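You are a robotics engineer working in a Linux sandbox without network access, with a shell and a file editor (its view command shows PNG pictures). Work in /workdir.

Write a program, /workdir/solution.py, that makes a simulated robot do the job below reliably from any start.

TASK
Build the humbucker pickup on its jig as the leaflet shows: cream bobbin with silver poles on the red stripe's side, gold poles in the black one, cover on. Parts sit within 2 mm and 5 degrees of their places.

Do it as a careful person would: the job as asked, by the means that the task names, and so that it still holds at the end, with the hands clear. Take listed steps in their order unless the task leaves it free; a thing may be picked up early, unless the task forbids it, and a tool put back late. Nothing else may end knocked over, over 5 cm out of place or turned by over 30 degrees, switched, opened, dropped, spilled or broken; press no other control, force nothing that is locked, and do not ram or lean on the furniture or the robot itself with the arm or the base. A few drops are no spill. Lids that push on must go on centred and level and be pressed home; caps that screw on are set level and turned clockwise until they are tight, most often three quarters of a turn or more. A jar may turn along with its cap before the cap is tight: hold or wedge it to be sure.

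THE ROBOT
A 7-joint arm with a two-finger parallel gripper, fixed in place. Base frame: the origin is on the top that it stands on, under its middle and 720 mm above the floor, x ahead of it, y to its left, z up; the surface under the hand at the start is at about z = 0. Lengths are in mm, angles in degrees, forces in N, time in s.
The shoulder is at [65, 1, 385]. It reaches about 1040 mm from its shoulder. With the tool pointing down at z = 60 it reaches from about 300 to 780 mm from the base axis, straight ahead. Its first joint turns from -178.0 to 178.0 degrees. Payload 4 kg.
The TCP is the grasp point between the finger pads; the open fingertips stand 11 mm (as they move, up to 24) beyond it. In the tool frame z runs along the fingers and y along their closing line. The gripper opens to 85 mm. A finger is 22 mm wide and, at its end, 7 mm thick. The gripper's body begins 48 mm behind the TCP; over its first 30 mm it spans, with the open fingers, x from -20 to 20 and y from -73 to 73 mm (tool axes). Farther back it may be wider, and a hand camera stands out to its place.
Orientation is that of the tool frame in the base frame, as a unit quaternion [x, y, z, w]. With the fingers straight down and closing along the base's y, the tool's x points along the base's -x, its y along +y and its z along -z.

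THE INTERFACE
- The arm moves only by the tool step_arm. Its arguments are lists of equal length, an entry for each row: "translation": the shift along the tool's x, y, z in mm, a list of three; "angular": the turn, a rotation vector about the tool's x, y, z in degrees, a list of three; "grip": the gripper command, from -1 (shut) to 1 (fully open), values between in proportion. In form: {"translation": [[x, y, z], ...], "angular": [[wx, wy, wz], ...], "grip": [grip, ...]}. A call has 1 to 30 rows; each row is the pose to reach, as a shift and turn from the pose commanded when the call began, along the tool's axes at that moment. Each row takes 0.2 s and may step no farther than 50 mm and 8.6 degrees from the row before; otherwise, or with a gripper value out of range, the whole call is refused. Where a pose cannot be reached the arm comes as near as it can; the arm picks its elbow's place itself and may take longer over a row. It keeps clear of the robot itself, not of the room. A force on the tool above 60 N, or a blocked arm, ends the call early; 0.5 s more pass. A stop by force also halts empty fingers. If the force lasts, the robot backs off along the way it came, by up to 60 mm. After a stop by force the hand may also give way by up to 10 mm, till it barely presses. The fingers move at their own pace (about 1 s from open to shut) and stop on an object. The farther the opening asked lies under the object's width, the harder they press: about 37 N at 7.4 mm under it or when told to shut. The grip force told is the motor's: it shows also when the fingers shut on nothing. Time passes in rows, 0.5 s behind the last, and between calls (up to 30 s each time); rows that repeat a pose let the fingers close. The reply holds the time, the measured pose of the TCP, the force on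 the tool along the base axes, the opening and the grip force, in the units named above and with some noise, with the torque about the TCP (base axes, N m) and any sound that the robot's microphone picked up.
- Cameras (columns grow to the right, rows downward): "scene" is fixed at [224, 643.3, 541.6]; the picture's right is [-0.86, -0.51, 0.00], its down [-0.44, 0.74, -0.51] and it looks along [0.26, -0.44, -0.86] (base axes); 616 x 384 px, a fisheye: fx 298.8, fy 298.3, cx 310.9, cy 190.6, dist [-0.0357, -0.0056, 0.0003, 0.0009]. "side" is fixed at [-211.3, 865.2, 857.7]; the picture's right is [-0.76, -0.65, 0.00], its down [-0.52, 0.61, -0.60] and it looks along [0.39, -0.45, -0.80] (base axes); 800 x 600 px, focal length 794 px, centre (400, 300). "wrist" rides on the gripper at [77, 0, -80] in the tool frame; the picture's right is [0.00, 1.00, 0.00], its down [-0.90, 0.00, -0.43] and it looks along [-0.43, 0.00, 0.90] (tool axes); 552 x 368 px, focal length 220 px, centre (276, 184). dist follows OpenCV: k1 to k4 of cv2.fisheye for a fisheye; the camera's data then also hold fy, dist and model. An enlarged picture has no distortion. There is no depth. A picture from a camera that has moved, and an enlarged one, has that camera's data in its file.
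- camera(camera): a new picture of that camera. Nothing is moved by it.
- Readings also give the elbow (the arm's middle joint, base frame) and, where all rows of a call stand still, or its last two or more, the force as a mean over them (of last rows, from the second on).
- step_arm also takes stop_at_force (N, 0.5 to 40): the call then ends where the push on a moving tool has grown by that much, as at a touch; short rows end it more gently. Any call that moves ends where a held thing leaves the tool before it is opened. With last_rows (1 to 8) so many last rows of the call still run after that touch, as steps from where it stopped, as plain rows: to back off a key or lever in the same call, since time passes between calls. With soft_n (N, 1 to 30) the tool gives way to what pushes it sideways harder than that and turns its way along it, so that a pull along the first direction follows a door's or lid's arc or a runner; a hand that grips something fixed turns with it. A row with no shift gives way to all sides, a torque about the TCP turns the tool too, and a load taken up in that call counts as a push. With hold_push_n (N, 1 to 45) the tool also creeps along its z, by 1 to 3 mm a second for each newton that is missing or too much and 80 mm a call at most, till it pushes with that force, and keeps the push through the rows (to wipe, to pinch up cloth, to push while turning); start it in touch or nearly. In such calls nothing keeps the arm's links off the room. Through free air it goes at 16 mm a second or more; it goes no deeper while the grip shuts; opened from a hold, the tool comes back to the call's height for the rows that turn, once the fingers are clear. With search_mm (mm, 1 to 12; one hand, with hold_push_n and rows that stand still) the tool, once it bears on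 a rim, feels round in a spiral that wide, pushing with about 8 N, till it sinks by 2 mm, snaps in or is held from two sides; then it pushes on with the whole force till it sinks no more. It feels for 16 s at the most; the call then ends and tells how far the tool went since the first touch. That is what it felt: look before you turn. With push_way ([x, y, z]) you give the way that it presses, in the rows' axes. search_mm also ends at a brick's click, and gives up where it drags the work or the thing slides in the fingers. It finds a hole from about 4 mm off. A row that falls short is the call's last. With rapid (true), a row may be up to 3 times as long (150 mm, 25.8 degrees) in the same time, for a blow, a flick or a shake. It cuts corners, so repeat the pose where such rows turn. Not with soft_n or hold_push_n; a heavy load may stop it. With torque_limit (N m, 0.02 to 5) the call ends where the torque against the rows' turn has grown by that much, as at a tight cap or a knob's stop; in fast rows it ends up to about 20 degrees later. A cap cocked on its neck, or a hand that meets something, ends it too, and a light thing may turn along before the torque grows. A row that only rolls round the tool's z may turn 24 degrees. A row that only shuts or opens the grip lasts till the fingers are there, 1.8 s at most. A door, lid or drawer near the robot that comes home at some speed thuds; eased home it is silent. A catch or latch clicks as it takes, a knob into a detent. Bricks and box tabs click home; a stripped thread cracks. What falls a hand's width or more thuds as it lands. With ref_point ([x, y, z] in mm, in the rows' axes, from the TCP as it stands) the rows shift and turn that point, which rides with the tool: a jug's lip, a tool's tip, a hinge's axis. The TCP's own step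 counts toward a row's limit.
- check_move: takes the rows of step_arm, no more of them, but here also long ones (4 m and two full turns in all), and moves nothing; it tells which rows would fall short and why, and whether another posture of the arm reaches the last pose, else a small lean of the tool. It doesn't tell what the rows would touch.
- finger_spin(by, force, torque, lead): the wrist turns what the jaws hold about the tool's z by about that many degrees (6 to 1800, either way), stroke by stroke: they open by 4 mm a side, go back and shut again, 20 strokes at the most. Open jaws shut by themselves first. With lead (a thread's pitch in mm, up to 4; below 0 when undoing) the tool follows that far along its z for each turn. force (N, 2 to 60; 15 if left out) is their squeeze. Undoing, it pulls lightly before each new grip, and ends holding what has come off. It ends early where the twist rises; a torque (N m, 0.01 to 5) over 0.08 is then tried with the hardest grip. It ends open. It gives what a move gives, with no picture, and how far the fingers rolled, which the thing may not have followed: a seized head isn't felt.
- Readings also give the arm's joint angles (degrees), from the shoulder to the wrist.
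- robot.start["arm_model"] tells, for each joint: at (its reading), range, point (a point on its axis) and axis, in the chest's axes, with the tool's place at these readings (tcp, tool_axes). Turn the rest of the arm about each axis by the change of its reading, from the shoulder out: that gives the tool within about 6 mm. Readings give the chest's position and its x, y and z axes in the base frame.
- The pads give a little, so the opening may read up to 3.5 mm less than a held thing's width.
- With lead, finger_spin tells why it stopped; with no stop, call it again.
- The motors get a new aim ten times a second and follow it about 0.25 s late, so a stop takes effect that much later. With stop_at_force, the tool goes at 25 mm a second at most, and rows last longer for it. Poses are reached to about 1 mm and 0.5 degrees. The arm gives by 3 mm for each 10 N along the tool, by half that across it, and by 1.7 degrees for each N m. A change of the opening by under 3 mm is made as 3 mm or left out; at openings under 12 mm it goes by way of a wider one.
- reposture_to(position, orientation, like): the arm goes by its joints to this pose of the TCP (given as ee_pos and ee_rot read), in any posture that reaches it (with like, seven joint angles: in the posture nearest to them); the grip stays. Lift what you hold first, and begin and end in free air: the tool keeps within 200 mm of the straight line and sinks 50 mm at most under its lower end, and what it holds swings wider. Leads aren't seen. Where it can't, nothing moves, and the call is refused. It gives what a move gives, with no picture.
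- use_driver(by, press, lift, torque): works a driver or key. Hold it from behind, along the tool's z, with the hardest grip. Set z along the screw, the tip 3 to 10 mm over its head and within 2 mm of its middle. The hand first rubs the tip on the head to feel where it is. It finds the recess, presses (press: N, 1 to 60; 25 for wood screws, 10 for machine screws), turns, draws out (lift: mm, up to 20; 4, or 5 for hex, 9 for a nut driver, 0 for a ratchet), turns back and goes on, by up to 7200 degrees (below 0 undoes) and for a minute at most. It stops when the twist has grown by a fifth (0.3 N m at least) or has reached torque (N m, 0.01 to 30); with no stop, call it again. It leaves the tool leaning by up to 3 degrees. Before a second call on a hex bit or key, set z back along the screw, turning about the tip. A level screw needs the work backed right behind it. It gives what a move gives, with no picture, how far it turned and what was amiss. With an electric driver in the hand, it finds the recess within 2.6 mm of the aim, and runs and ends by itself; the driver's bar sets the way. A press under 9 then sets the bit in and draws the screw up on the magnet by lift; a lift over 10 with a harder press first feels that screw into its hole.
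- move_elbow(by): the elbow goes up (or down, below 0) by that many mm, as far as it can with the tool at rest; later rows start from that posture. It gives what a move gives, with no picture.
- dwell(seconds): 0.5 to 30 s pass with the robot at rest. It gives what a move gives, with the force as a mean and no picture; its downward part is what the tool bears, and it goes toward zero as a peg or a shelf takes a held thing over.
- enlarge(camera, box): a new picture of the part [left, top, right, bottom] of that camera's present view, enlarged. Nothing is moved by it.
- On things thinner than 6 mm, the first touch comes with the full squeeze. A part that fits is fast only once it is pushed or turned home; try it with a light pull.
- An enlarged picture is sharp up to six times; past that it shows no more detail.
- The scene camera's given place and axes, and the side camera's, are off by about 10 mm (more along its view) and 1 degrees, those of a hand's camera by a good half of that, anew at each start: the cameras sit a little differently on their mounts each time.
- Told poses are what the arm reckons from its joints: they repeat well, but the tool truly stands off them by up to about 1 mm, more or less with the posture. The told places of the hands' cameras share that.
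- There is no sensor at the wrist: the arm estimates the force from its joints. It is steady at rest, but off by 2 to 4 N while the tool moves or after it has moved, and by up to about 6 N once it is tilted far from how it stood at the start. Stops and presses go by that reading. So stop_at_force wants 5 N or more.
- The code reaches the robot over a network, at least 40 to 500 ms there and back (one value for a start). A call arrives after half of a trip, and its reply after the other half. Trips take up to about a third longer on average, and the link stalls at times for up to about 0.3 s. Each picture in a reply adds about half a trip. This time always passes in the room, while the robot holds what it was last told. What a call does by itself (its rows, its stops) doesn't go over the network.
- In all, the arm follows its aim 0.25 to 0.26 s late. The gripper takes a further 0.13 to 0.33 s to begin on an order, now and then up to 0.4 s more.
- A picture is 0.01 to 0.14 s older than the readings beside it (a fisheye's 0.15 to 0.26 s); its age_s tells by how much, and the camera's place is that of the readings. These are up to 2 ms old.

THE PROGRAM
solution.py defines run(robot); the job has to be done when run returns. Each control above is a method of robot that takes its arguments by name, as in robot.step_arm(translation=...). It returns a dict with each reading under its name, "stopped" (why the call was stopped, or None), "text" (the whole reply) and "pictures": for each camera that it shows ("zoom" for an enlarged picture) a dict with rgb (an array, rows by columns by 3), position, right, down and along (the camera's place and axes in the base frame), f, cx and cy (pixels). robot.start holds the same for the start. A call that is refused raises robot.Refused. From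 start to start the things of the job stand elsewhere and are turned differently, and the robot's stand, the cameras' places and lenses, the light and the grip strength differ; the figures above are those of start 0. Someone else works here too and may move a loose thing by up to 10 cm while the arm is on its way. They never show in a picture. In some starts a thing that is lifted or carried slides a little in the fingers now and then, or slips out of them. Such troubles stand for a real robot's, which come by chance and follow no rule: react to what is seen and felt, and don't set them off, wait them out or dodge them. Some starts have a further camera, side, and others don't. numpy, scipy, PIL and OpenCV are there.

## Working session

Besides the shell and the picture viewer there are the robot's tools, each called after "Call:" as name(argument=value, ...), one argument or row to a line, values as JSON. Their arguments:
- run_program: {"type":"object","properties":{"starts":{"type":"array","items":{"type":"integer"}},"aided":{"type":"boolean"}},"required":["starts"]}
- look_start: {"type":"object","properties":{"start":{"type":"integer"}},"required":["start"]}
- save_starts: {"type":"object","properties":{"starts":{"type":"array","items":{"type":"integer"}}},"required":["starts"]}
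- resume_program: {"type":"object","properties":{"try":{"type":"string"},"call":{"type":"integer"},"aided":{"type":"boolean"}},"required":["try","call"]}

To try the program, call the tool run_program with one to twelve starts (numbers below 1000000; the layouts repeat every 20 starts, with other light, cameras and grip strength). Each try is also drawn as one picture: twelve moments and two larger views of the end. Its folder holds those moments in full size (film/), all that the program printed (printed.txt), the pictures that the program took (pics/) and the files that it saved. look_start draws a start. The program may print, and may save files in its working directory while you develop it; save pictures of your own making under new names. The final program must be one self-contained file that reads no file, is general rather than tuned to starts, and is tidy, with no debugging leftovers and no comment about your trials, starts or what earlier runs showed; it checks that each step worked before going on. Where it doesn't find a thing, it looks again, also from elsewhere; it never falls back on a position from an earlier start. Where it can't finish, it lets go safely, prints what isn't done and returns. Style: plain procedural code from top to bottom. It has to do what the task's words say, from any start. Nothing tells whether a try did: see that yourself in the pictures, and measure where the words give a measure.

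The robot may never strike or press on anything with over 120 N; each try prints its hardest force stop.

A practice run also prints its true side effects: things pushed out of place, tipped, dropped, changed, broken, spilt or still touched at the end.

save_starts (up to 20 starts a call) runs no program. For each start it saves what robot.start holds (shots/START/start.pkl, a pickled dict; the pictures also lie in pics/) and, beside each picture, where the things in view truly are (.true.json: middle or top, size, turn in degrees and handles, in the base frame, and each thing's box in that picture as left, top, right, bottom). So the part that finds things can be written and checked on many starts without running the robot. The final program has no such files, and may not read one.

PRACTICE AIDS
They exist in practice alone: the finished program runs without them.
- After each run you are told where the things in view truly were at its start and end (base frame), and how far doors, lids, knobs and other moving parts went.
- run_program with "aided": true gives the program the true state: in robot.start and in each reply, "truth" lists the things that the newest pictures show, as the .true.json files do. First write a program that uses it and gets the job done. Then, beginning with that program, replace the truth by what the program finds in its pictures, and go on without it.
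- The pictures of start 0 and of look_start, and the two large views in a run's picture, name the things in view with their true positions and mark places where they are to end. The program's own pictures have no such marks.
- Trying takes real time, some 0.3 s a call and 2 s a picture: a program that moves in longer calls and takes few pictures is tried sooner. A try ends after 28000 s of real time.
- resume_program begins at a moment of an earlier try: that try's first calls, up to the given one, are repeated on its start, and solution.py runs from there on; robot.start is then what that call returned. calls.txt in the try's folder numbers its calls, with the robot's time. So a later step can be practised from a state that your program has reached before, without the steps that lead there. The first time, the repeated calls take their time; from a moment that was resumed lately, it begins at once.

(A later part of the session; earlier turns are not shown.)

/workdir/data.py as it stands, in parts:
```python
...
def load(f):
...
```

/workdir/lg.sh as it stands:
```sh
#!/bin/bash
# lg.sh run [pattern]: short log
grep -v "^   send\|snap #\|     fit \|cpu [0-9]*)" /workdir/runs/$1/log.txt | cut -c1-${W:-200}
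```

```bash
cd /workdir && cat data.py; W=260 ./lg.sh 013_start3 | head -60; ls runs/013_start3 runs/013_start3/pics | head -40; grep -c . runs/013_start3/log.txt; head -50 runs/013_start3/log.txt | cut -c1-260
```

```text
import pickle,glob,numpy as np,cv2
from types import SimpleNamespace
import lib as L
np.set_printoptions(precision=2,suppress=True,linewidth=200)
def unpack(p):
    pic=dict(rgb=p['rgb'],position=p['told'][:3,3],right=p['told'][:3,0],down=p['told'][:3,1],along=p['told'][:3,2],f=p['focal'][0],cx=p['centre'][0]+.5,cy=p['centre'][1]+.5)
    v=L.make_view(pic,tool=p['tool'],opening=p['opening']); v.pose=p['pose']; return v
RUNS=sorted(glob.glob('/workdir/runs/008_*/out.pkl')+glob.glob('/workdir/runs/009_*/out.pkl'))
def load(f):
    d=pickle.load(open(f,'rb')); d['name']=f.split('/')[-2]
    d['views']=[(fr,h,[unpack(v) for v in vs]) for fr,h,vs in d['views']]
    d['cell']=SimpleNamespace(jig=d['jig'],board=d['board'],leaflet=d['leaflet'],loose=[],built=[],mount=d['mount'])
    T={}
    for t in d['truth'].values():
        if not any(o['name']==t['name'] and np.linalg.norm(np.subtract(o['centre'],t['centre']))<4 for o in T.values()): T[len(T)]=t
    d['truth']=list(T.values())
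    return d
def overlay(v,items,scale=1):
    im=np.ascontiguousarray(cv2.resize(np.clip(v.rgb,0,255).astype(np.uint8),None,fx=scale,fy=scale,interpolation=cv2.INTER_CUBIC))
    for shape,pose,*col in items:
        e=L.outline(shape,L.apply(L.inv(pose),v.pose[:3,3]))
        for q in L.to_pixels(v,L.apply(L.inv(v.pose)@pose,e[:,:3])):
            x,y=np.round((q+.5)*scale-.5).astype(int)
            if 0<=x<im.shape[1] and 0<=y<im.shape[0]: im[y,x]=col[0] if col else (0,255,0)
    return im
def sheet(ims,cols,out):
    from PIL import Image
    ims=list(ims)+[ims[0]*0]*(-len(ims)%cols)
    Image.fromarray(np.vstack([np.hstack(ims[i:i+cols]) for i in range(0,len(ims),cols)])).save('/workdir/pics/'+out)
> find_station t0.0
   CHECK [180.  416.7 320. ] yaw 2.0 tilt 0.0 would fall short: row 14, 15, 16, 17, 18, 19, 20, 21, 22, 23, 24, 25, 26 (row 14: the arm would meet the robot's body; short by 15.0 mm and 6.0 degrees; another posture of the arm reaches the last pose)
   CHECK [201.3 493.9 320. ] yaw 2.0 tilt 0.0 would fall short: row 11, 12, 13, 14, 15, 16, 17, 18, 19, 20, 21, 22, 23, 24, 25, 26 (row 11: the arm would meet the robot's body; short by 10.0 mm and 4.0 degrees; another posture of the arm reaches the last pose)
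   CHECK [168.7 340.  320. ] yaw -178.0 tilt 0.0 would fall short: row 12, 13, 14, 15, 16, 17, 18 (row 12: the arm would meet the robot's body; short by 18.0 mm and 0.0 degrees; another posture of the arm reaches the last pose)
   CHECK [204.6 417.6 440. ] yaw 2.0 tilt 0.0 would fall short: row 13, 14, 15, 16, 17, 18, 19, 20, 21, 22, 23, 24, 25, 26 (row 13: the arm would meet the robot's body; short by 6.0 mm and 2.0 degrees; another posture of the arm reaches the last pose)
   CHECK [171.4 416.4 440. ] yaw -178.0 tilt 0.0 would fall short: row 9, 10, 11, 12, 13, 14, 15, 16, 17 (row 9: the arm would meet the robot's body; short by 9.0 mm and 0.0 degrees; another posture of the arm reaches the last pose)
   CHECK [197.  478.3 326.5] yaw 1.6 tilt 12.0 would fall short: row 11, 12, 13, 14, 15, 16, 17, 18, 19, 20, 21, 22, 23, 24, 25, 26, 27, 28 (row 11: the arm would meet the robot's body; short by 8.0 mm and 3.0 degrees; another posture of the arm reaches the la
   CHECK [163.2 356.1 317. ] yaw 1.6 tilt 12.0 would fall short: row 24, 25, 26, 27, 28 (row 24: the arm would meet the robot's body; short by 5.0 mm and 3.0 degrees; another posture of the arm reaches the last pose)
   CHECK [176.9 317.4 440. ] yaw 2.0 tilt 0.0 would fall short: row 19, 20, 21, 22, 23, 24, 25, 26 (row 19: the arm would meet the robot's body; short by 6.0 mm and 3.0 degrees; another posture of the arm reaches the last pose)
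   CHECK [232.2 517.9 440. ] yaw 2.0 tilt 0.0 would fall short: row 10, 11, 12, 13, 14, 15, 16, 17, 18, 19, 20, 21, 22, 23, 24, 25, 26 (row 10: the arm would meet the robot's body; short by 11.0 mm and 4.0 degrees; another posture of the arm reaches the last p
   CHECK [200.3 402.1 446.5] yaw 1.6 tilt 12.0 would fall short: row 12, 13, 14, 15, 16, 17, 18, 19, 20, 21, 22, 23, 24, 25, 26, 27, 28 (row 12: the arm would meet the robot's body; short by 12.0 mm and 5.0 degrees; another posture of the arm reaches the last 
   CHECK [209.1 434.1 437. ] yaw 1.6 tilt 12.0 would fall short: row 17, 18, 19, 20, 21, 22, 23, 24, 25, 26, 27, 28 (row 17: the arm would meet the robot's body; short by 9.0 mm and 3.0 degrees; another posture of the arm reaches the last pose)
   CHECK [143.7 316.2 440. ] yaw -178.0 tilt 0.0 would fall short: row 15, 16, 17 (row 15: the arm would meet the robot's body; short by 22.0 mm and 0.0 degrees; another posture of the arm reaches the last pose)
   CHECK [166.8 399.9 437. ] yaw -178.4 tilt 12.0 would fall short: row 9, 10, 11, 12, 13, 14, 15, 16, 17, 18, 19 (row 9: the arm would meet the robot's body; short by 12.0 mm and 0.0 degrees; another posture of the arm reaches the last pose)
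   CHECK [199.  516.7 440. ] yaw -178.0 tilt 0.0 would fall short: row 7, 8, 9, 10, 11, 12, 13, 14, 15, 16, 17 (row 7: the arm would meet the robot's body; short by 21.0 mm and 0.0 degrees; another posture of the arm reaches the last pose)
   CHECK [218.2 555.4 326.5] yaw 1.6 tilt 12.0 would fall short: row 10, 11, 12, 13, 14, 15, 16, 17, 18, 19, 20, 21, 22, 23, 24, 25, 26, 27, 28 (row 10: the arm would meet the robot's body; short by 19.0 mm and 7.0 degrees; another posture of the arm reaches t
   CHECK [151.7 278.4 326.5] yaw -178.4 tilt 12.0 would fall short: row 15, 16, 17, 18, 19 (row 15: the arm would meet the robot's body; short by 8.0 mm and 0.0 degrees; another posture of the arm reaches the last pose)
   CHECK [149.2 217.1 440. ] yaw 2.0 tilt 0.0 would fall short: row 21, 22, 23, 24, 25, 26 (row 21: the arm would meet the robot's body; short by 4.0 mm and 2.0 degrees; another posture of the arm reaches the last pose)
   CHECK [181.4 333.9 437. ] yaw 1.6 tilt 12.0 would fall short: row 25, 26, 27, 28 (row 25: the arm would meet the robot's body; short by 12.0 mm and 6.0 degrees; another posture of the arm reaches the last pose)
   CHECK [237.3 418.7 600. ] yaw 2.0 tilt 0.0 would fall short: row 12, 13, 14, 15, 16, 17, 18, 19, 20, 21, 22, 23, 24, 25, 26 (row 12: the arm would meet the robot's body; short by 21.0 mm and 7.0 degrees; another posture of the arm reaches the last pose)
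   CHECK [146.6 415.6 600. ] yaw -178.0 tilt 0.0 would fall short: row 9, 10, 11, 12, 13, 14, 15, 16 (row 9: the arm would meet the robot's body; short by 22.0 mm and 0.0 degrees; another posture of the arm reaches the last pose)
   CHECK [227.9 502.3 446.5] yaw 1.6 tilt 12.0 would fall short: row 10, 11, 12, 13, 14, 15, 16, 17, 18, 19, 20, 21, 22, 23, 24, 25, 26, 27, 28 (row 10: the arm would meet the robot's body; short by 10.0 mm and 3.0 degrees; another posture of the arm reaches t
   CHECK [116.  215.9 440. ] yaw -178.0 tilt 0.0 would fall short: row 12, 13, 14, 15, 16, 17 (row 12: the arm would meet the robot's body; short by 24.0 mm and 0.0 degrees; another posture of the arm reaches the last pose)
   CHECK [176.2 430.4 125.2] yaw -179.6 tilt 0.0 would fall short: row 3, 4, 5, 6, 7, 8, 9, 10, 11 (row 3: the arm would meet the robot's body; short by 39.0 mm and 1.0 degrees; another posture of the arm reaches the last pose)
   CHECK [182.3 466.9 125.2] yaw -179.6 tilt 0.0 would fall short: row 2, 3, 4, 5, 6, 7, 8, 9, 10, 11 (row 2: the arm would meet the robot's body; short by 13.0 mm and 0.0 degrees; another posture of the arm reaches the last pose)
   CHECK [178.9 446.5 129.7] yaw -179.8 tilt 12.0 would fall short: row 3, 4, 5, 6, 7, 8, 9, 10, 11 (row 3: the arm would meet the robot's body; short by 24.0 mm and 0.0 degrees; another posture of the arm reaches the last pose)
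   CHECK [170.  393.9 125.2] yaw -179.6 tilt 0.0 would fall short: row 3, 4, 5, 6, 7, 8, 9, 10, 11 (row 3: the arm would meet the robot's body; short by 24.0 mm and 1.0 degrees; another posture of the arm reaches the last pose)
   CHECK [173.4 413.7 124.2] yaw -179.8 tilt 12.0 would fall short: row 2, 3, 4, 5, 6, 7, 8, 9, 10, 11 (row 2: the arm would meet the robot's body; short by 17.0 mm and 1.0 degrees; another posture of the arm reaches the last pose)
   CHECK [166.2 430.4 180.7] yaw -179.6 tilt 0.0 would fall short: row 2, 3, 4, 5, 6, 7, 8, 9, 10 (row 2: the arm would meet the robot's body; short by 4.0 mm and 0.0 degrees; another posture of the arm reaches the last pose)
   CHECK [164.1 441.9 180.7] yaw -159.6 tilt 0.0 would fall short: row 2, 3, 4, 5, 6, 7, 8, 9, 10 (row 2: the arm would meet the robot's body; short by 6.0 mm and 0.0 degrees; another posture of the arm reaches the last pose)
   CHECK [188.5 503.4 125.2] yaw -179.6 tilt 0.0 would fall short: row 2, 3, 4, 5, 6, 7, 8, 9, 10, 11, 12 (row 2: the arm would meet the robot's body; short by 15.0 mm and 0.0 degrees; another posture of the arm reaches the last pose)
   CHECK [179.5 450.2 124.2] yaw -179.8 tilt 12.0 would fall short: row 2, 3, 4, 5, 6, 7, 8, 9, 10, 11 (row 2: the arm would meet the robot's body; short by 23.0 mm and 2.0 degrees; another posture of the arm reaches the last pose)
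   CHECK [172.7 410.1 129.7] yaw -179.8 tilt 12.0 would fall short: row 3, 4, 5, 6, 7, 8, 9, 10, 11 (row 3: the arm would meet the robot's body; short by 9.0 mm and 0.0 degrees; another posture of the arm reaches the last pose)
   CHECK [163.9 357.5 125.2] yaw -179.6 tilt 0.0 would fall short: row 3, 4, 5, 6, 7, 8, 9, 10, 11 (row 3: the arm would meet the robot's body; short by 12.0 mm and 0.0 degrees; another posture of the arm reaches the last pose)
   CHECK [167.2 377.3 124.2] yaw -179.8 tilt 12.0 would fall short: row 2, 3, 4, 5, 6, 7, 8, 9, 10, 11 (row 2: the arm would meet the robot's body; short by 5.0 mm and 0.0 degrees; another posture of the arm reaches the last pose)
   CHECK [174.2 477.8 180.7] yaw -179.6 tilt 0.0 would fall short: row 2, 3, 4, 5, 6, 7, 8, 9, 10 (row 2: the arm would meet the robot's body; short by 19.0 mm and 1.0 degrees; another posture of the arm reaches the last pose)
   CHECK [168.9 446.5 185.2] yaw -179.8 tilt 12.0 would fall short: row 3, 4, 5, 6, 7, 8, 9, 10 (row 3: the arm would meet the robot's body; short by 21.0 mm and 0.0 degrees; another posture of the arm reaches the last pose)
   CHECK [158.2 382.9 180.7] yaw -179.6 tilt 0.0 would fall short: row 3, 4, 5, 6, 7, 8, 9 (row 3: the arm would meet the robot's body; short by 33.0 mm and 1.0 degrees; another posture of the arm reaches the last pose)
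   CHECK [163.4 413.7 179.7] yaw -179.8 tilt 12.0 would fall short: row 2, 3, 4, 5, 6, 7, 8, 9 (row 2: the arm would meet the robot's body; short by 27.0 mm and 2.0 degrees; another posture of the arm reaches the last pose)
   CHECK [156.1 394.4 180.7] yaw -159.6 tilt 0.0 would fall short: row 3, 4, 5, 6, 7, 8, 9 (row 3: the arm would meet the robot's body; short by 39.0 mm and 3.0 degrees; another posture of the arm reaches the last pose)
   CHECK [159.6 422.  125.2] yaw -139.6 tilt 0.0 would fall short: row 3, 4, 5, 6, 7, 8, 9, 10, 11 (row 3: the arm would meet the robot's body; short by 32.0 mm and 4.0 degrees; another posture of the arm reaches the last pose)
   CHECK [162.8 440.8 114.7] yaw -140.2 tilt 12.0 would fall short: row 2, 3, 4, 5, 6, 7, 8, 9, 10, 11 (row 2: the arm would meet the robot's body; short by 18.0 mm and 2.0 degrees; another posture of the arm reaches the last pose)
   CHECK [185.7 486.7 124.2] yaw -179.8 tilt 12.0 would fall short: row 2, 3, 4, 5, 6, 7, 8, 9, 10, 11 (row 2: the arm would meet the robot's body; short by 29.0 mm and 2.0 degrees; another posture of the arm reaches the last pose)
   CHECK [176.7 433.7 126.7] yaw 179.6 tilt 24.0 would fall short: row 2, 3, 4, 5, 6, 7, 8, 9, 10, 11 (row 2: the arm would meet the robot's body; short by 28.0 mm and 3.0 degrees; another posture of the arm reaches the last pose)
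   CHECK [166.6 373.6 129.7] yaw -179.8 tilt 12.0 would fall short: row 3, 4, 5, 6, 7, 8, 9, 10 (row 3: the arm would meet the robot's body; short by 8.0 mm and 0.0 degrees; another posture of the arm reaches the last pose)
   CHECK [152.9 430.3 254.7] yaw -179.6 tilt 0.0 would fall short: row 2, 3, 4, 5, 6, 7, 8 (row 2: the arm would meet the robot's body; short by 16.0 mm and 1.0 degrees; another posture of the arm reaches the last pose)
   CHECK [182.2 525.2 180.7] yaw -179.6 tilt 0.0 would fall short: row 2, 3, 4, 5, 6, 7, 8, 9, 10, 11 (row 2: the arm would meet the robot's body; short by 21.0 mm and 1.0 degrees; another posture of the arm reaches the last pose)
   CHECK [176.9 493.9 185.2] yaw -179.8 tilt 12.0 would fall short: row 2, 3, 4, 5, 6, 7, 8, 9, 10 (row 2: the arm would meet the robot's body; short by 6.0 mm and 0.0 degrees; another posture of the arm reaches the last pose)
   CHECK [171.4 461.1 179.7] yaw -179.8 tilt 12.0 would fall short: row 2, 3, 4, 5, 6, 7, 8, 9, 10 (row 2: the arm would meet the robot's body; short by 28.0 mm and 2.0 degrees; another posture of the arm reaches the last pose)
   CHECK [171.4 461.3 193.1] yaw 179.6 tilt 24.0 would fall short: row 4, 5, 6, 7, 8, 9, 10 (row 4: the arm would meet the robot's body; short by 36.0 mm and 2.0 degrees; another posture of the arm reaches the last pose)
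   CHECK [163.8 388.  135. ] yaw -160.1 tilt 12.0 would fall short: row 3, 4, 5, 6, 7, 8, 9, 10 (row 3: the arm would meet the robot's body; short by 6.0 mm and 0.0 degrees; another posture of the arm reaches the last pose)
   CHECK [160.9 399.  185.2] yaw -179.8 tilt 12.0 would fall short: row 3, 4, 5, 6, 7, 8, 9 (row 3: the arm would meet the robot's body; short by 12.0 mm and 0.0 degrees; another posture of the arm reaches the last pose)
   CHECK [150.2 335.5 180.7] yaw -179.6 tilt 0.0 would fall short: row 3, 4, 5, 6, 7, 8, 9 (row 3: the arm would meet the robot's body; short by 8.0 mm and 0.0 degrees; another posture of the arm reaches the last pose)
   CHECK [177.5 418.3 320. ] yaw -2.0 tilt 0.0 would fall short: row 5, 6, 7, 8, 9, 10, 11, 12, 13, 14, 15 (row 5: the arm would meet the robot's body; short by 13.0 mm and 16.0 degrees; another posture of the arm reaches the last pose)
   CHECK [198.2 495.5 320. ] yaw -2.0 tilt 0.0 would fall short: row 3, 4, 5, 6, 7, 8, 9, 10, 11, 12, 13, 14, 15 (row 3: the arm would meet the robot's body; short by 5.0 mm and 4.0 degrees; another posture of the arm reaches the last pose)
   CHECK [166.7 340.6 320. ] yaw 178.0 tilt 0.0 would fall short: row 2, 3, 4, 5, 6 (row 2: the arm would meet the robot's body; short by 11.0 mm and 1.0 degrees; another posture of the arm reaches the last pose)
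   CHECK [202.1 417.4 440. ] yaw -2.0 tilt 0.0 would fall short: row 4, 5, 6, 7, 8, 9, 10, 11, 12, 13, 14, 15 (row 4: the arm would meet the robot's body; short by 6.0 mm and 12.0 degrees; another posture of the arm reaches the last pose)
   CHECK [168.9 418.6 440. ] yaw 178.0 tilt 0.0 would fall short: row 1, 2, 3, 4, 5 (row 1: the arm would meet the robot's body; short by 9.0 mm and 1.0 degrees; another posture of the arm reaches the last pose)
   CHECK [194.  479.8 325.4] yaw -2.3 tilt 12.0 would fall short: row 3, 4, 5, 6, 7, 8, 9, 10, 11, 12, 13, 14, 15 (row 3: the arm would meet the robot's body; short by 16.0 mm and 15.0 degrees; another posture of the arm reaches the last pose)
   CHECK [161.1 357.4 318.1] yaw -2.3 tilt 12.0 would fall short: row 21, 22, 23, 24, 25, 26, 27 (row 21: the arm would meet the robot's body; short by 5.0 mm and 7.0 degrees; another posture of the arm reaches the last pose)
runs/013_start3:
calls.txt
film
film.png
job.pkl
log.txt
pics
printed.txt
solution.py

runs/013_start3/pics:
000_scene.json
000_scene.png
000_side.json
000_side.png
000_wrist.json
000_wrist.png
027_zoom.json
027_zoom.png
088_zoom.json
088_zoom.png
148_zoom.json
148_zoom.png
192_zoom.json
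192_zoom.png
220_zoom.json
220_zoom.png
224
> find_station t0.0
   CHECK [180.  416.7 320. ] yaw 2.0 tilt 0.0 would fall short: row 14, 15, 16, 17, 18, 19, 20, 21, 22, 23, 24, 25, 26 (row 14: the arm would meet the robot's body; short by 15.0 mm and 6.0 degrees; another posture of the arm reaches the last pose)
   CHECK [201.3 493.9 320. ] yaw 2.0 tilt 0.0 would fall short: row 11, 12, 13, 14, 15, 16, 17, 18, 19, 20, 21, 22, 23, 24, 25, 26 (row 11: the arm would meet the robot's body; short by 10.0 mm and 4.0 degrees; another posture of the arm reaches the last pose)
   CHECK [168.7 340.  320. ] yaw -178.0 tilt 0.0 would fall short: row 12, 13, 14, 15, 16, 17, 18 (row 12: the arm would meet the robot's body; short by 18.0 mm and 0.0 degrees; another posture of the arm reaches the last pose)
   CHECK [204.6 417.6 440. ] yaw 2.0 tilt 0.0 would fall short: row 13, 14, 15, 16, 17, 18, 19, 20, 21, 22, 23, 24, 25, 26 (row 13: the arm would meet the robot's body; short by 6.0 mm and 2.0 degrees; another posture of the arm reaches the last pose)
   CHECK [171.4 416.4 440. ] yaw -178.0 tilt 0.0 would fall short: row 9, 10, 11, 12, 13, 14, 15, 16, 17 (row 9: the arm would meet the robot's body; short by 9.0 mm and 0.0 degrees; another posture of the arm reaches the last pose)
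   CHECK [197.  478.3 326.5] yaw 1.6 tilt 12.0 would fall short: row 11, 12, 13, 14, 15, 16, 17, 18, 19, 20, 21, 22, 23, 24, 25, 26, 27, 28 (row 11: the arm would meet the robot's body; short by 8.0 mm and 3.0 degrees; another posture of the arm reaches the la
   CHECK [163.2 356.1 317. ] yaw 1.6 tilt 12.0 would fall short: row 24, 25, 26, 27, 28 (row 24: the arm would meet the robot's body; short by 5.0 mm and 3.0 degrees; another posture of the arm reaches the last pose)
   CHECK [176.9 317.4 440. ] yaw 2.0 tilt 0.0 would fall short: row 19, 20, 21, 22, 23, 24, 25, 26 (row 19: the arm would meet the robot's body; short by 6.0 mm and 3.0 degrees; another posture of the arm reaches the last pose)
   CHECK [232.2 517.9 440. ] yaw 2.0 tilt 0.0 would fall short: row 10, 11, 12, 13, 14, 15, 16, 17, 18, 19, 20, 21, 22, 23, 24, 25, 26 (row 10: the arm would meet the robot's body; short by 11.0 mm and 4.0 degrees; another posture of the arm reaches the last p
   CHECK [200.3 402.1 446.5] yaw 1.6 tilt 12.0 would fall short: row 12, 13, 14, 15, 16, 17, 18, 19, 20, 21, 22, 23, 24, 25, 26, 27, 28 (row 12: the arm would meet the robot's body; short by 12.0 mm and 5.0 degrees; another posture of the arm reaches the last 
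   CHECK [209.1 434.1 437. ] yaw 1.6 tilt 12.0 would fall short: row 17, 18, 19, 20, 21, 22, 23, 24, 25, 26, 27, 28 (row 17: the arm would meet the robot's body; short by 9.0 mm and 3.0 degrees; another posture of the arm reaches the last pose)
   CHECK [143.7 316.2 440. ] yaw -178.0 tilt 0.0 would fall short: row 15, 16, 17 (row 15: the arm would meet the robot's body; short by 22.0 mm and 0.0 degrees; another posture of the arm reaches the last pose)
   CHECK [166.8 399.9 437. ] yaw -178.4 tilt 12.0 would fall short: row 9, 10, 11, 12, 13, 14, 15, 16, 17, 18, 19 (row 9: the arm would meet the robot's body; short by 12.0 mm and 0.0 degrees; another posture of the arm reaches the last pose)
   CHECK [199.  516.7 440. ] yaw -178.0 tilt 0.0 would fall short: row 7, 8, 9, 10, 11, 12, 13, 14, 15, 16, 17 (row 7: the arm would meet the robot's body; short by 21.0 mm and 0.0 degrees; another posture of the arm reaches the last pose)
   CHECK [218.2 555.4 326.5] yaw 1.6 tilt 12.0 would fall short: row 10, 11, 12, 13, 14, 15, 16, 17, 18, 19, 20, 21, 22, 23, 24, 25, 26, 27, 28 (row 10: the arm would meet the robot's body; short by 19.0 mm and 7.0 degrees; another posture of the arm reaches t
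   CHECK [151.7 278.4 326.5] yaw -178.4 tilt 12.0 would fall short: row 15, 16, 17, 18, 19 (row 15: the arm would meet the robot's body; short by 8.0 mm and 0.0 degrees; another posture of the arm reaches the last pose)
   CHECK [149.2 217.1 440. ] yaw 2.0 tilt 0.0 would fall short: row 21, 22, 23, 24, 25, 26 (row 21: the arm would meet the robot's body; short by 4.0 mm and 2.0 degrees; another posture of the arm reaches the last pose)
   CHECK [181.4 333.9 437. ] yaw 1.6 tilt 12.0 would fall short: row 25, 26, 27, 28 (row 25: the arm would meet the robot's body; short by 12.0 mm and 6.0 degrees; another posture of the arm reaches the last pose)
   CHECK [237.3 418.7 600. ] yaw 2.0 tilt 0.0 would fall short: row 12, 13, 14, 15, 16, 17, 18, 19, 20, 21, 22, 23, 24, 25, 26 (row 12: the arm would meet the robot's body; short by 21.0 mm and 7.0 degrees; another posture of the arm reaches the last pose)
   CHECK [146.6 415.6 600. ] yaw -178.0 tilt 0.0 would fall short: row 9, 10, 11, 12, 13, 14, 15, 16 (row 9: the arm would meet the robot's body; short by 22.0 mm and 0.0 degrees; another posture of the arm reaches the last pose)
   CHECK [227.9 502.3 446.5] yaw 1.6 tilt 12.0 would fall short: row 10, 11, 12, 13, 14, 15, 16, 17, 18, 19, 20, 21, 22, 23, 24, 25, 26, 27, 28 (row 10: the arm would meet the robot's body; short by 10.0 mm and 3.0 degrees; another posture of the arm reaches t
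   CHECK [116.  215.9 440. ] yaw -178.0 tilt 0.0 would fall short: row 12, 13, 14, 15, 16, 17 (row 12: the arm would meet the robot's body; short by 24.0 mm and 0.0 degrees; another posture of the arm reaches the last pose)
   send n19 t17.4 [148.  331.7 446.5] yaw -178.4 tilt 12.0 err [-0.2 -0.1 -0.2] F[-0.8, 0.4, 0.2] w85.3 q[144, 42, 127, 106, -43, 95, 165]  
   snap #0 ['find_station'] f404
   CHECK [176.2 430.4 125.2] yaw -179.6 tilt 0.0 would fall short: row 3, 4, 5, 6, 7, 8, 9, 10, 11 (row 3: the arm would meet the robot's body; short by 39.0 mm and 1.0 degrees; another posture of the arm reaches the last pose)
   CHECK [182.3 466.9 125.2] yaw -179.6 tilt 0.0 would fall short: row 2, 3, 4, 5, 6, 7, 8, 9, 10, 11 (row 2: the arm would meet the robot's body; short by 13.0 mm and 0.0 degrees; another posture of the arm reaches the last pose)
   CHECK [178.9 446.5 129.7] yaw -179.8 tilt 12.0 would fall short: row 3, 4, 5, 6, 7, 8, 9, 10, 11 (row 3: the arm would meet the robot's body; short by 24.0 mm and 0.0 degrees; another posture of the arm reaches the last pose)
   CHECK [170.  393.9 125.2] yaw -179.6 tilt 0.0 would fall short: row 3, 4, 5, 6, 7, 8, 9, 10, 11 (row 3: the arm would meet the robot's body; short by 24.0 mm and 1.0 degrees; another posture of the arm reaches the last pose)
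   CHECK [173.4 413.7 124.2] yaw -179.8 tilt 12.0 would fall short: row 2, 3, 4, 5, 6, 7, 8, 9, 10, 11 (row 2: the arm would meet the robot's body; short by 17.0 mm and 1.0 degrees; another posture of the arm reaches the last pose)
   CHECK [166.2 430.4 180.7] yaw -179.6 tilt 0.0 would fall short: row 2, 3, 4, 5, 6, 7, 8, 9, 10 (row 2: the arm would meet the robot's body; short by 4.0 mm and 0.0 degrees; another posture of the arm reaches the last pose)
   CHECK [164.1 441.9 180.7] yaw -159.6 tilt 0.0 would fall short: row 2, 3, 4, 5, 6, 7, 8, 9, 10 (row 2: the arm would meet the robot's body; short by 6.0 mm and 0.0 degrees; another posture of the arm reaches the last pose)
   CHECK [188.5 503.4 125.2] yaw -179.6 tilt 0.0 would fall short: row 2, 3, 4, 5, 6, 7, 8, 9, 10, 11, 12 (row 2: the arm would meet the robot's body; short by 15.0 mm and 0.0 degrees; another posture of the arm reaches the last pose)
   CHECK [179.5 450.2 124.2] yaw -179.8 tilt 12.0 would fall short: row 2, 3, 4, 5, 6, 7, 8, 9, 10, 11 (row 2: the arm would meet the robot's body; short by 23.0 mm and 2.0 degrees; another posture of the arm reaches the last pose)
   CHECK [172.7 410.1 129.7] yaw -179.8 tilt 12.0 would fall short: row 3, 4, 5, 6, 7, 8, 9, 10, 11 (row 3: the arm would meet the robot's body; short by 9.0 mm and 0.0 degrees; another posture of the arm reaches the last pose)
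   CHECK [163.9 357.5 125.2] yaw -179.6 tilt 0.0 would fall short: row 3, 4, 5, 6, 7, 8, 9, 10, 11 (row 3: the arm would meet the robot's body; short by 12.0 mm and 0.0 degrees; another posture of the arm reaches the last pose)
   CHECK [167.2 377.3 124.2] yaw -179.8 tilt 12.0 would fall short: row 2, 3, 4, 5, 6, 7, 8, 9, 10, 11 (row 2: the arm would meet the robot's body; short by 5.0 mm and 0.0 degrees; another posture of the arm reaches the last pose)
   CHECK [174.2 477.8 180.7] yaw -179.6 tilt 0.0 would fall short: row 2, 3, 4, 5, 6, 7, 8, 9, 10 (row 2: the arm would meet the robot's body; short by 19.0 mm and 1.0 degrees; another posture of the arm reaches the last pose)
   CHECK [168.9 446.5 185.2] yaw -179.8 tilt 12.0 would fall short: row 3, 4, 5, 6, 7, 8, 9, 10 (row 3: the arm would meet the robot's body; short by 21.0 mm and 0.0 degrees; another posture of the arm reaches the last pose)
   CHECK [158.2 382.9 180.7] yaw -179.6 tilt 0.0 would fall short: row 3, 4, 5, 6, 7, 8, 9 (row 3: the arm would meet the robot's body; short by 33.0 mm and 1.0 degrees; another posture of the arm reaches the last pose)
   CHECK [163.4 413.7 179.7] yaw -179.8 tilt 12.0 would fall short: row 2, 3, 4, 5, 6, 7, 8, 9 (row 2: the arm would meet the robot's body; short by 27.0 mm and 2.0 degrees; another posture of the arm reaches the last pose)
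   CHECK [156.1 394.4 180.7] yaw -159.6 tilt 0.0 would fall short: row 3, 4, 5, 6, 7, 8, 9 (row 3: the arm would meet the robot's body; short by 39.0 mm and 3.0 degrees; another posture of the arm reaches the last pose)
   CHECK [159.6 422.  125.2] yaw -139.6 tilt 0.0 would fall short: row 3, 4, 5, 6, 7, 8, 9, 10, 11 (row 3: the arm would meet the robot's body; short by 32.0 mm and 4.0 degrees; another posture of the arm reaches the last pose)
   CHECK [162.8 440.8 114.7] yaw -140.2 tilt 12.0 would fall short: row 2, 3, 4, 5, 6, 7, 8, 9, 10, 11 (row 2: the arm would meet the robot's body; short by 18.0 mm and 2.0 degrees; another posture of the arm reaches the last pose)
   CHECK [185.7 486.7 124.2] yaw -179.8 tilt 12.0 would fall short: row 2, 3, 4, 5, 6, 7, 8, 9, 10, 11 (row 2: the arm would meet the robot's body; short by 29.0 mm and 2.0 degrees; another posture of the arm reaches the last pose)
   CHECK [176.7 433.7 126.7] yaw 179.6 tilt 24.0 would fall short: row 2, 3, 4, 5, 6, 7, 8, 9, 10, 11 (row 2: the arm would meet the robot's body; short by 28.0 mm and 3.0 degrees; another posture of the arm reaches the last pose)
   CHECK [166.6 373.6 129.7] yaw -179.8 tilt 12.0 would fall short: row 3, 4, 5, 6, 7, 8, 9, 10 (row 3: the arm would meet the robot's body; short by 8.0 mm and 0.0 degrees; another posture of the arm reaches the last pose)
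   CHECK [152.9 430.3 254.7] yaw -179.6 tilt 0.0 would fall short: row 2, 3, 4, 5, 6, 7, 8 (row 2: the arm would meet the robot's body; short by 16.0 mm and 1.0 degrees; another posture of the arm reaches the last pose)
   CHECK [182.2 525.2 180.7] yaw -179.6 tilt 0.0 would fall short: row 2, 3, 4, 5, 6, 7, 8, 9, 10, 11 (row 2: the arm would meet the robot's body; short by 21.0 mm and 1.0 degrees; another posture of the arm reaches the last pose)
   CHECK [176.9 493.9 185.2] yaw -179.8 tilt 12.0 would fall short: row 2, 3, 4, 5, 6, 7, 8, 9, 10 (row 2: the arm would meet the robot's body; short by 6.0 mm and 0.0 degrees; another posture of the arm reaches the last pose)
```

```bash
cd /workdir && grep -v CHECK runs/013_start3/log.txt | cut -c1-220; python3 -c "
import json;d=json.load(open('runs/013_start3/pics/000_scene.json'));print(d)"; python3 - <<'E'
import pickle,glob
for s in range(20):
    fs=glob.glob(f'/workdir/shots/{s}/start.pkl')
    if not fs: continue
    d=pickle.load(open(fs[0],'rb'))
    print(s,d['ee_pos'],d['ee_rot'],[round(a) for a in d['joint angles']],d['elbow'],d['pictures']['scene']['position'])
d=pickle.load(open('/workdir/shots/3/start.pkl','rb')); print(d['arm_model']); print(d['text'])
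E
```

```text
> find_station t0.0
   send n19 t17.4 [148.  331.7 446.5] yaw -178.4 tilt 12.0 err [-0.2 -0.1 -0.2] F[-0.8, 0.4, 0.2] w85.3 q[144, 42, 127, 106, -43, 95, 165]  
   snap #0 ['find_station'] f404
   send n3 t40.3 [146.1 333.8 445.4] yaw 177.7 tilt 12.0 err [ 0.4  0.6 -0.1] F[0.8, 0.0, 0.5] w85.3 q[144, 43, 127, 106, -44, 95, 161]  
   snap #1 ['find_station'] f403
   send n3 t62.8 [152.4 339.1 445.6] yaw 177.7 tilt 12.0 err [-0.4 -0.1  0.6] F[-0.2, -0.9, 0.6] w85.3 q[144, 42, 125, 105, -44, 94, 160]  
   snap #2 ['find_station'] f405
   send n24 t86.2 [-150.   363.7  340. ] yaw 120.0 tilt 0.0 err [-0.  -0.2  0.1] F[1.8, 0.3, 1.2] w85.3 q[168, 60, 108, 98, -56, 101, 59]  
   snap #3 ['find_station'] f220
   send n24 t104.8 [158.1 336.  445.9] yaw 177.7 tilt 12.0 err [-0.2 -2.4 -1.3] F[-0.2, 1.0, 0.6] w85.3 q[143, 42, 126, 106, -44, 94, 162]  
   snap #4 ['find_station'] f404
! find_station: the jig was not found
END t 122.8 cpu 8 built 0 shots 5
{'position': [219.8, 503.0, 699.7], 'right': [0.9993, 0.0373, 0.0], 'down': [0.0365, -0.9787, -0.2022], 'along': [-0.0075, 0.2021, -0.9793], 'f': 298.8, 'cx': 310.9, 'cy': 190.6, 'fy': 298.3, 'dist': [-0.0357, -0.0056, 0.0003, 0.0009], 'model': 'fisheye', 'age_s': 0.178}
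0 [-138.6, 438.4, 259.1] [0.0, 1.0, 0.0, 0.0] [96, 35, -29, 92, 19, 58, 49] [41.1, 238.0, 731.1] [224.  643.3 541.6]
1 [442.1, 296.3, 357.6] [-0.001, 1.0, 0.0, 0.0] [28, 27, -16, 81, 8, 73, 136] [231.2, 83.2, 760.0] [  58.2 -646.6  702.4]
2 [502.3, -207.5, 292.7] [0.0, 1.0, 0.0, 0.001] [-6, 32, 30, 89, -17, 64, -140] [282.1, -30.8, 741.1] [  48.1 -498.9  699.6]
3 [-224.1, 358.2, 350.0] [0.001, 1.0, 0.001, 0.0] [149, 24, 30, 89, -13, 70, 63] [-86.0, 96.1, 766.9] [219.8 503.  699.7]
4 [457.9, -41.9, 262.3] [0.0, 1.0, 0.0, 0.0] [37, 34, 65, 109, -35, 60, -137] [255.2, 137.9, 732.2] [217.4 497.8 699.8]
5 [45.0, 457.2, 297.6] [0.0, 1.0, -0.001, 0.0] [86, 26, -8, 93, 4, 60, 84] [78.1, 186.0, 761.9] [ 407.1 -637.3  710.8]
6 [265.7, -424.0, 274.5] [0.0, 1.0, 0.0, 0.0] [-60, 29, 6, 93, -3, 58, -113] [157.0, -181.0, 751.9] [228.  646.6 702.2]
7 [-19.6, 479.0, 300.2] [0.001, 1.0, 0.0, 0.0] [94, 30, -8, 88, 4, 63, 77] [49.1, 207.1, 750.8] [ 407.1 -492.4  703.6]
8 [293.9, 321.9, 343.6] [0.0, 1.0, 0.0, 0.0] [49, 16, -6, 100, 2, 64, 124] [140.0, 84.1, 789.0] [  50.4 -487.4  706.3]
9 [356.7, 410.1, 331.3] [0.0, 1.0, 0.0, 0.0] [56, 30, 3, 80, -2, 70, 128] [183.0, 170.9, 748.9] [ 396.1 -639.1  544.8]
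10 [517.0, -178.2, 266.6] [0.001, 1.0, 0.0, 0.0] [1, 35, 36, 91, -22, 62, -140] [304.1, -3.9, 728.1] [ 410.3 -491.1  548. ]
11 [-44.3, 470.0, 327.1] [0.001, 1.0, 0.0, 0.0] [98, 28, -6, 86, 3, 67, 75] [38.0, 191.9, 757.8] [ 57.3 648.2 541.5]
12 [497.9, -54.3, 301.6] [0.0, 1.0, 0.0, 0.0] [28, 30, 53, 98, -27, 65, -147] [256.2, 96.1, 745.0] [401.1 635.  553.6]
13 [491.2, -234.0, 299.8] [-0.001, 1.0, -0.001, 0.0] [-12, 31, 27, 88, -15, 65, -139] [272.9, -51.0, 744.1] [392.9 486.7 553.5]
14 [-55.1, -421.3, 295.0] [0.0, 1.0, 0.0, 0.0] [-103, 24, 3, 98, -2, 58, -73] [16.0, -163.9, 769.9] [ 223.6 -494.4  700.9]
15 [-175.6, -425.0, 308.8] [0.0, 1.0, 0.0, 0.0] [-116, 29, 5, 87, -3, 64, -59] [-33.1, -179.0, 754.0] [  49.6 -492.4  701.5]
16 [201.4, 396.4, 304.4] [0.0, 1.0, 0.001, 0.0] [63, 22, -10, 100, 4, 59, 106] [135.1, 135.0, 776.1] [ 409.4 -640.9  707. ]
17 [310.0, -339.4, 355.0] [0.0, 1.0, 0.0, 0.0] [-50, 18, 5, 94, -2, 68, -125] [138.9, -104.1, 785.0] [213.8 488.1 707.7]
18 [121.6, 443.4, 323.0] [0.002, 1.0, 0.0, 0.0] [77, 24, -7, 93, 3, 64, 95] [103.0, 161.9, 770.8] [392.8 638.1 548.8]
19 [112.9, -531.9, 261.4] [0.002, 1.0, -0.001, 0.0] [-81, 38, 6, 81, -4, 62, -93] [93.9, -254.0, 717.9] [406.  490.2 704.7]
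{'at': [148.65, 24.16, 30.02, 89.02, -12.56, 70.14, 63.38], 'range': [[-175.0, 175.0], [-126.0, 126.0], [-175.0, 175.0], [2.0, 145.0], [-175.0, 175.0], [-117.0, 117.0], [-175.0, 175.0]], 'point': [[60.0, 0.0, -128.3], [62.8, 4.6, 0.0], [-7.4, 54.8, 192.0], [-86.3, 96.4, 382.6], [-179.3, 268.7, 310.7], [-223.9, 357.8, 274.8], [-224.1, 357.9, 107.4]], 'axis': [[0.0, 0.0, 1.0], [-0.5203, -0.854, 0.0], [0.3495, -0.213, -0.9124], [-0.8403, -0.5019, -0.2048], [0.4203, -0.8418, 0.3387], [-0.8947, -0.4467, -0.0002], [0.0002, -0.001, 1.0]], 'slides': [False, False, False, False, False, False, False], 'tcp': [-224.2, 358.0, -34.7], 'tool_axes': [[-1.0, 0.0016, 0.0002], [0.0016, 1.0, 0.001], [-0.0002, 0.001, -1.0]]}
clock: 0.0
ee_pos: [-224.1, 358.2, 350.0]
ee_rot: [0.001, 1.0, 0.001, 0.0]
force: [0.0, 0.0, 0.0]
moment: [0.0, 0.0, 0.0]
grip_width: 85.3
gripper_force: 0.0
joint angles: [148.6, 24.2, 30.0, 89.0, -12.6, 70.1, 63.4]
elbow: [-86.0, 96.1, 766.9]
chest position: [-0.0, -0.1, 385.0]
chest axes: [[1.0, -0.0002, 0.0], [0.0002, 1.0, 0.0], [0.0, 0.0, 1.0]]
```

View /workdir/runs/013_start3/film.png

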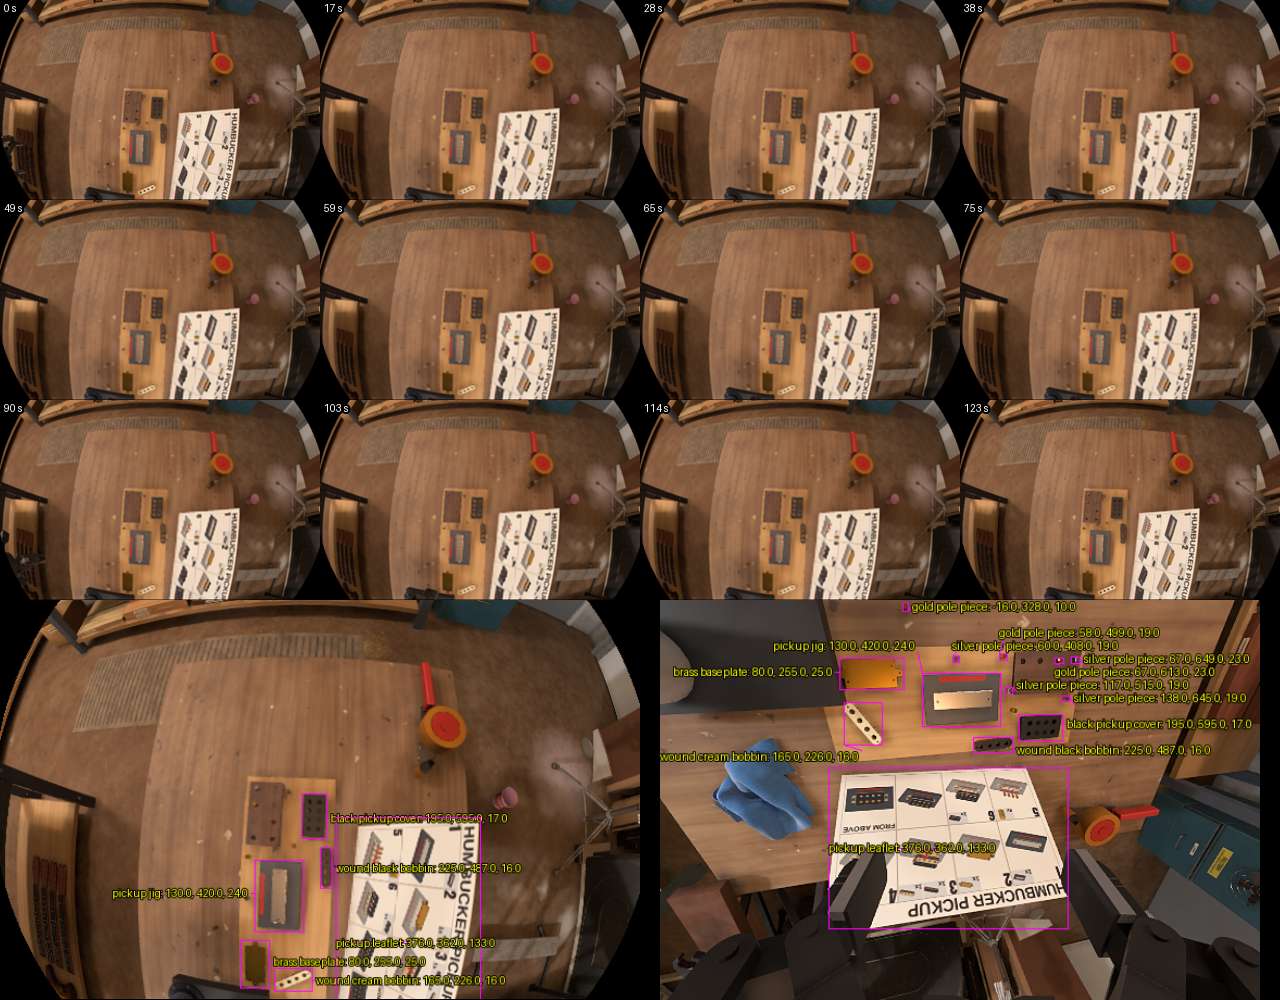

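```bash
cd /workdir && python3 - <<'E'
import json,glob,os
for f in sorted(glob.glob('runs/*/pics/000_scene.json')):
    d=json.load(open(f)); s=f.replace('scene','side')
    print(f.split('/')[1],d['position'],d['along'], json.load(open(s))['position'] if os.path.exists(s) else '')
E
ls shots; python3 lay.py | cut -c1-200 | head -30
```

```text
002_start0 [224.0, 643.3, 541.6] [0.2619, -0.4431, -0.8574] [-211.3, 865.2, 857.7]
003_start0 [224.0, 643.3, 541.6] [0.2619, -0.4431, -0.8574] [-211.3, 865.2, 857.7]
004_start0 [224.0, 643.3, 541.6] [0.2619, -0.4431, -0.8574] [-211.3, 865.2, 857.7]
005_start0 [224.0, 643.3, 541.6] [0.2619, -0.4431, -0.8574] [-211.3, 865.2, 857.7]
006_start0 [224.0, 643.3, 541.6] [0.2619, -0.4431, -0.8574] [-211.3, 865.2, 857.7]
007_start0 [224.0, 643.3, 541.6] [0.2619, -0.4431, -0.8574] [-211.3, 865.2, 857.7]
008_start13 [392.9, 486.7, 553.5] [-0.4675, -0.8814, -0.068] [-194.1, -360.7, 634.0]
008_start19 [406.0, 490.2, 704.7] [0.3978, -0.6457, -0.6518] [803.7, -688.3, 645.2]
008_start5 [407.1, -637.3, 710.8] [0.4754, 0.8437, -0.2494] [-119.9, 1023.3, 761.3]
009_start21 [399.7, 642.1, 701.7] [-0.0194, -0.5229, -0.8522] [1124.1, 407.8, 640.8]
009_start22 [49.0, -638.2, 703.2] [-0.0614, 0.7213, -0.6899] [707.8, -537.5, 800.8]
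009_start23 [393.9, 510.6, 705.7] [-0.4048, 0.703, -0.5847] [-78.7, 1091.8, 565.4]
009_start24 [410.1, -642.1, 706.5] [0.6701, 0.5216, -0.5282] [741.9, 918.3, 611.5]
009_start26 [222.7, 493.5, 541.2] [0.1755, -0.4308, -0.8852] [3.4, 369.1, 601.2]
009_start27 [219.6, -485.0, 713.4] [-0.0226, 0.997, -0.0734] [-6.4, 918.3, 807.3]
009_start28 [53.8, -635.4, 713.4] [0.2504, 0.965, -0.0775] [496.5, 710.4, 818.3]
009_start29 [399.7, 494.4, 700.5] [-0.0231, -0.366, -0.9303] [-219.0, 975.5, 721.8]
009_start32 [401.3, 637.9, 705.5] [0.0852, -0.7974, -0.5974] [548.0, 856.0, 743.4]
009_start35 [394.3, -498.1, 700.6] [-0.3743, 0.1261, -0.9187] [825.7, -496.4, 689.1]
009_start37 [60.6, -653.2, 704.2] [0.6981, -0.2102, -0.6844] [-125.8, -554.4, 632.4]
009_start38 [60.5, 640.4, 709.5] [0.695, -0.6358, -0.3358] [-36.6, 907.8, 855.4]
010_start0 [224.0, 643.3, 541.6] [0.2619, -0.4431, -0.8574] [-211.3, 865.2, 857.7]
011_start0 [224.0, 643.3, 541.6] [0.2619, -0.4431, -0.8574] [-211.3, 865.2, 857.7]
011_start13 [392.9, 486.7, 553.5] [-0.4675, -0.8814, -0.068] [-194.1, -360.7, 634.0]
011_start7 [407.1, -492.4, 703.6] [0.47, 0.5056, -0.7235] [-23.4, 881.5, 828.2]
011_start9 [396.1, -639.1, 544.8] [-0.2578, 0.7212, -0.6429] [-236.5, 777.6, 861.2]
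013_start1 [58.2, -646.6, 702.4] [0.5449, 0.231, -0.8061] [269.6, -297.7, 785.1]
013_start10 [410.3, -491.1, 548.0] [0.6842, 0.5915, -0.4266] [968.7, 368.5, 656.3]
013_start12 [401.1, 635.0, 553.6] [0.0701, -0.9954, -0.0652] [449.8, 737.2, 835.3]
013_start15 [49.6, -492.4, 701.5] [-0.0268, 0.5038, -0.8634] [715.7, -484.3, 797.2]
013_start18 [392.8, 638.1, 548.8] [-0.4749, -0.7919, -0.384] [-101.2, 932.6, 820.5]
013_start19 [406.0, 490.2, 704.7] [0.3978, -0.6457, -0.6518] [803.7, -688.3, 645.2]
013_start2 [48.1, -498.9, 699.6] [-0.1207, 0.0776, -0.9897] [741.6, -387.9, 839.4]
013_start3 [219.8, 503.0, 699.7] [-0.0075, 0.2021, -0.9793] [-78.1, 1091.9, 592.2]
013_start4 [217.4, 497.8, 699.8] [-0.1715, -0.1462, -0.9743] [650.8, 857.3, 704.6]
013_start5 [407.1, -637.3, 710.8] [0.4754, 0.8437, -0.2494] [-119.9, 1023.3, 761.3]
013_start6 [228.0, 646.6, 702.2] [0.5267, -0.2291, -0.8186] [589.9, -133.6, 993.5]
013_start8 [50.4, -487.4, 706.3] [0.0274, 0.8369, -0.5466] [549.6, 830.4, 689.2]
0
1
10
11
12
13
14
15
16
17
18
19
2
3
4
5
6
7
8
9
--- 0 [-138.6, 438.4, 259.1] 3 scene [224.  643.3 541.6] jig [([180.0, 470.0, 24.0], -90.0)]
  cov -222,61,17 y-42 | base 165,-50,25 y0 | gold 100,-107,10 | gold 148,-102,10 | gold -139,14,19 | gold -148,40,19 | silver -141,-95,10 | silver -64,-80,19 | silver -229,-63,23 | silver -109,13,19 |
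   robot at [ 470. -180.    0.]
--- 1 [442.1, 296.3, 357.6] 3 scene [  58.2 -646.6  702.4] jig [([389.0, 290.0, 24.0], 45.0)]
  cov -118,103,17 y20 | base 165,-50,25 y0 | gold -233,91,19 | gold -105,21,19 | gold -158,-63,23 | gold -42,-88,19 | leaflet -36,272,133 y5 | silver -203,-97,10 | silver -236,-163,10 | silver -8,-72,
   robot at [-480.   70.    0.]
--- 2 [502.3, -207.5, 292.7] 3 scene [  48.1 -498.9  699.6] jig []
--- 3 [-224.1, 358.2, 350.0] 3 scene [219.8 503.  699.7] jig []
--- 4 [457.9, -41.9, 262.3] 3 scene [217.4 497.8 699.8] jig [([424.0, 240.0, 24.0], -135.0)]
  cov -140,54,17 y132 | blue flannel 420,150,17{'corners': [[307.0, -261.0, 12.0], [349.0, -176.0, 16.0], [202.0, -54.0, 3.0], [181.0, -247.0, 7.0]], 'top_z': 50.0, 'own_corners': [[264.0, -91.0, 1.0]
   robot at [ 470. -130.    0.]
--- 5 [45.0, 457.2, 297.6] 3 scene [ 407.1 -637.3  710.8] jig [([180.0, 470.0, 24.0], -90.0)]
  cov -140,91,17 y6 | base 165,-50,25 y0 | gold -197,-116,5 T90 | gold -125,-115,5 T90 | gold -21,-86,19 | gold -217,19,19 | silver -233,-158,10 | silver 43,-66,19 | silver -133,6,19 | silver -252,61,
   robot at [ 470. -180.    0.]
--- 6 [265.7, -424.0, 274.5] 3 scene [228.  646.6 702.2] jig [([470.0, -180.0, 24.0], 180.0)]
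  cov -146,115,16 y9 T15 | blue flannel 421,150,17{'corners': [[32.0, -452.0, 12.0], [122.0, -421.0, 16.0], [105.0, -231.0, 3.0], [-47.0, -353.0, 7.0]], 'top_z': 50.0, 'own_corners': [[122.0, -300.0, 
   robot at [ 470. -180.    0.]
--- 7 [-19.6, 479.0, 300.2] 3 scene [ 407.1 -492.4  703.6] jig [([230.0, 470.0, 24.0], -90.0)]
  cov -175,65,17 y0 | base 165,-50,25 y0 | gold 139,-138,10 | gold -127,-101,10 | gold -107,16,19 | gold -134,21,19 | silver 74,-123,10 | silver -222,-112,5 T90 | silver -95,-72,19 | silver -215,8,19 
   robot at [ 470. -230.    0.]
--- 8 [293.9, 321.9, 343.6] 3 scene [  50.4 -487.4  706.3] jig [([460.0, 134.0, 24.0], -135.0)]
  cov -170,88,17 y-87 | base 165,-50,25 y0 | gold -14,-82,19 | gold -86,-103,10 | gold -93,16,19 | gold -190,8,19 | silver 146,-115,10 | silver -131,-107,10 | silver -233,-120,10 | silver -249,64,19 |
   robot at [ 420. -231.    0.]
--- 9 [356.7, 410.1, 331.3] 3 scene [ 396.1 -639.1  544.8] jig [([230.0, 420.0, 24.0], -90.0)]
  cov -224,89,17 y123 | base 165,-50,25 y0 | gold 116,-111,10 | gold 79,-109,10 | gold -191,6,19 | gold -139,47,19 | leaflet 52,258,133 y-1 | silver 71,-139,10 | silver 155,-116,10 | silver -218,-110,
   robot at [ 420. -230.    0.]
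--- 10 [517.0, -178.2, 266.6] 3 scene [ 410.3 -491.1  548. ] jig [([420.0, -180.0, 24.0], 180.0)]
  cov -198,105,17 y-144 | base 165,-50,25 y0 | gold 79,-126,10 | gold 40,-100,10 | gold -182,22,19 | gold -229,-21,23 | leaflet 40,277,133 y3 | silver -57,-101,10 | silver -139,-87,19 | silver -234,-1
   robot at [ 420. -180.    0.]
--- 11 [-44.3, 470.0, 327.1] 3 scene [ 57.3 648.2 541.5] jig [([230.0, 420.0, 24.0], -90.0)]
```

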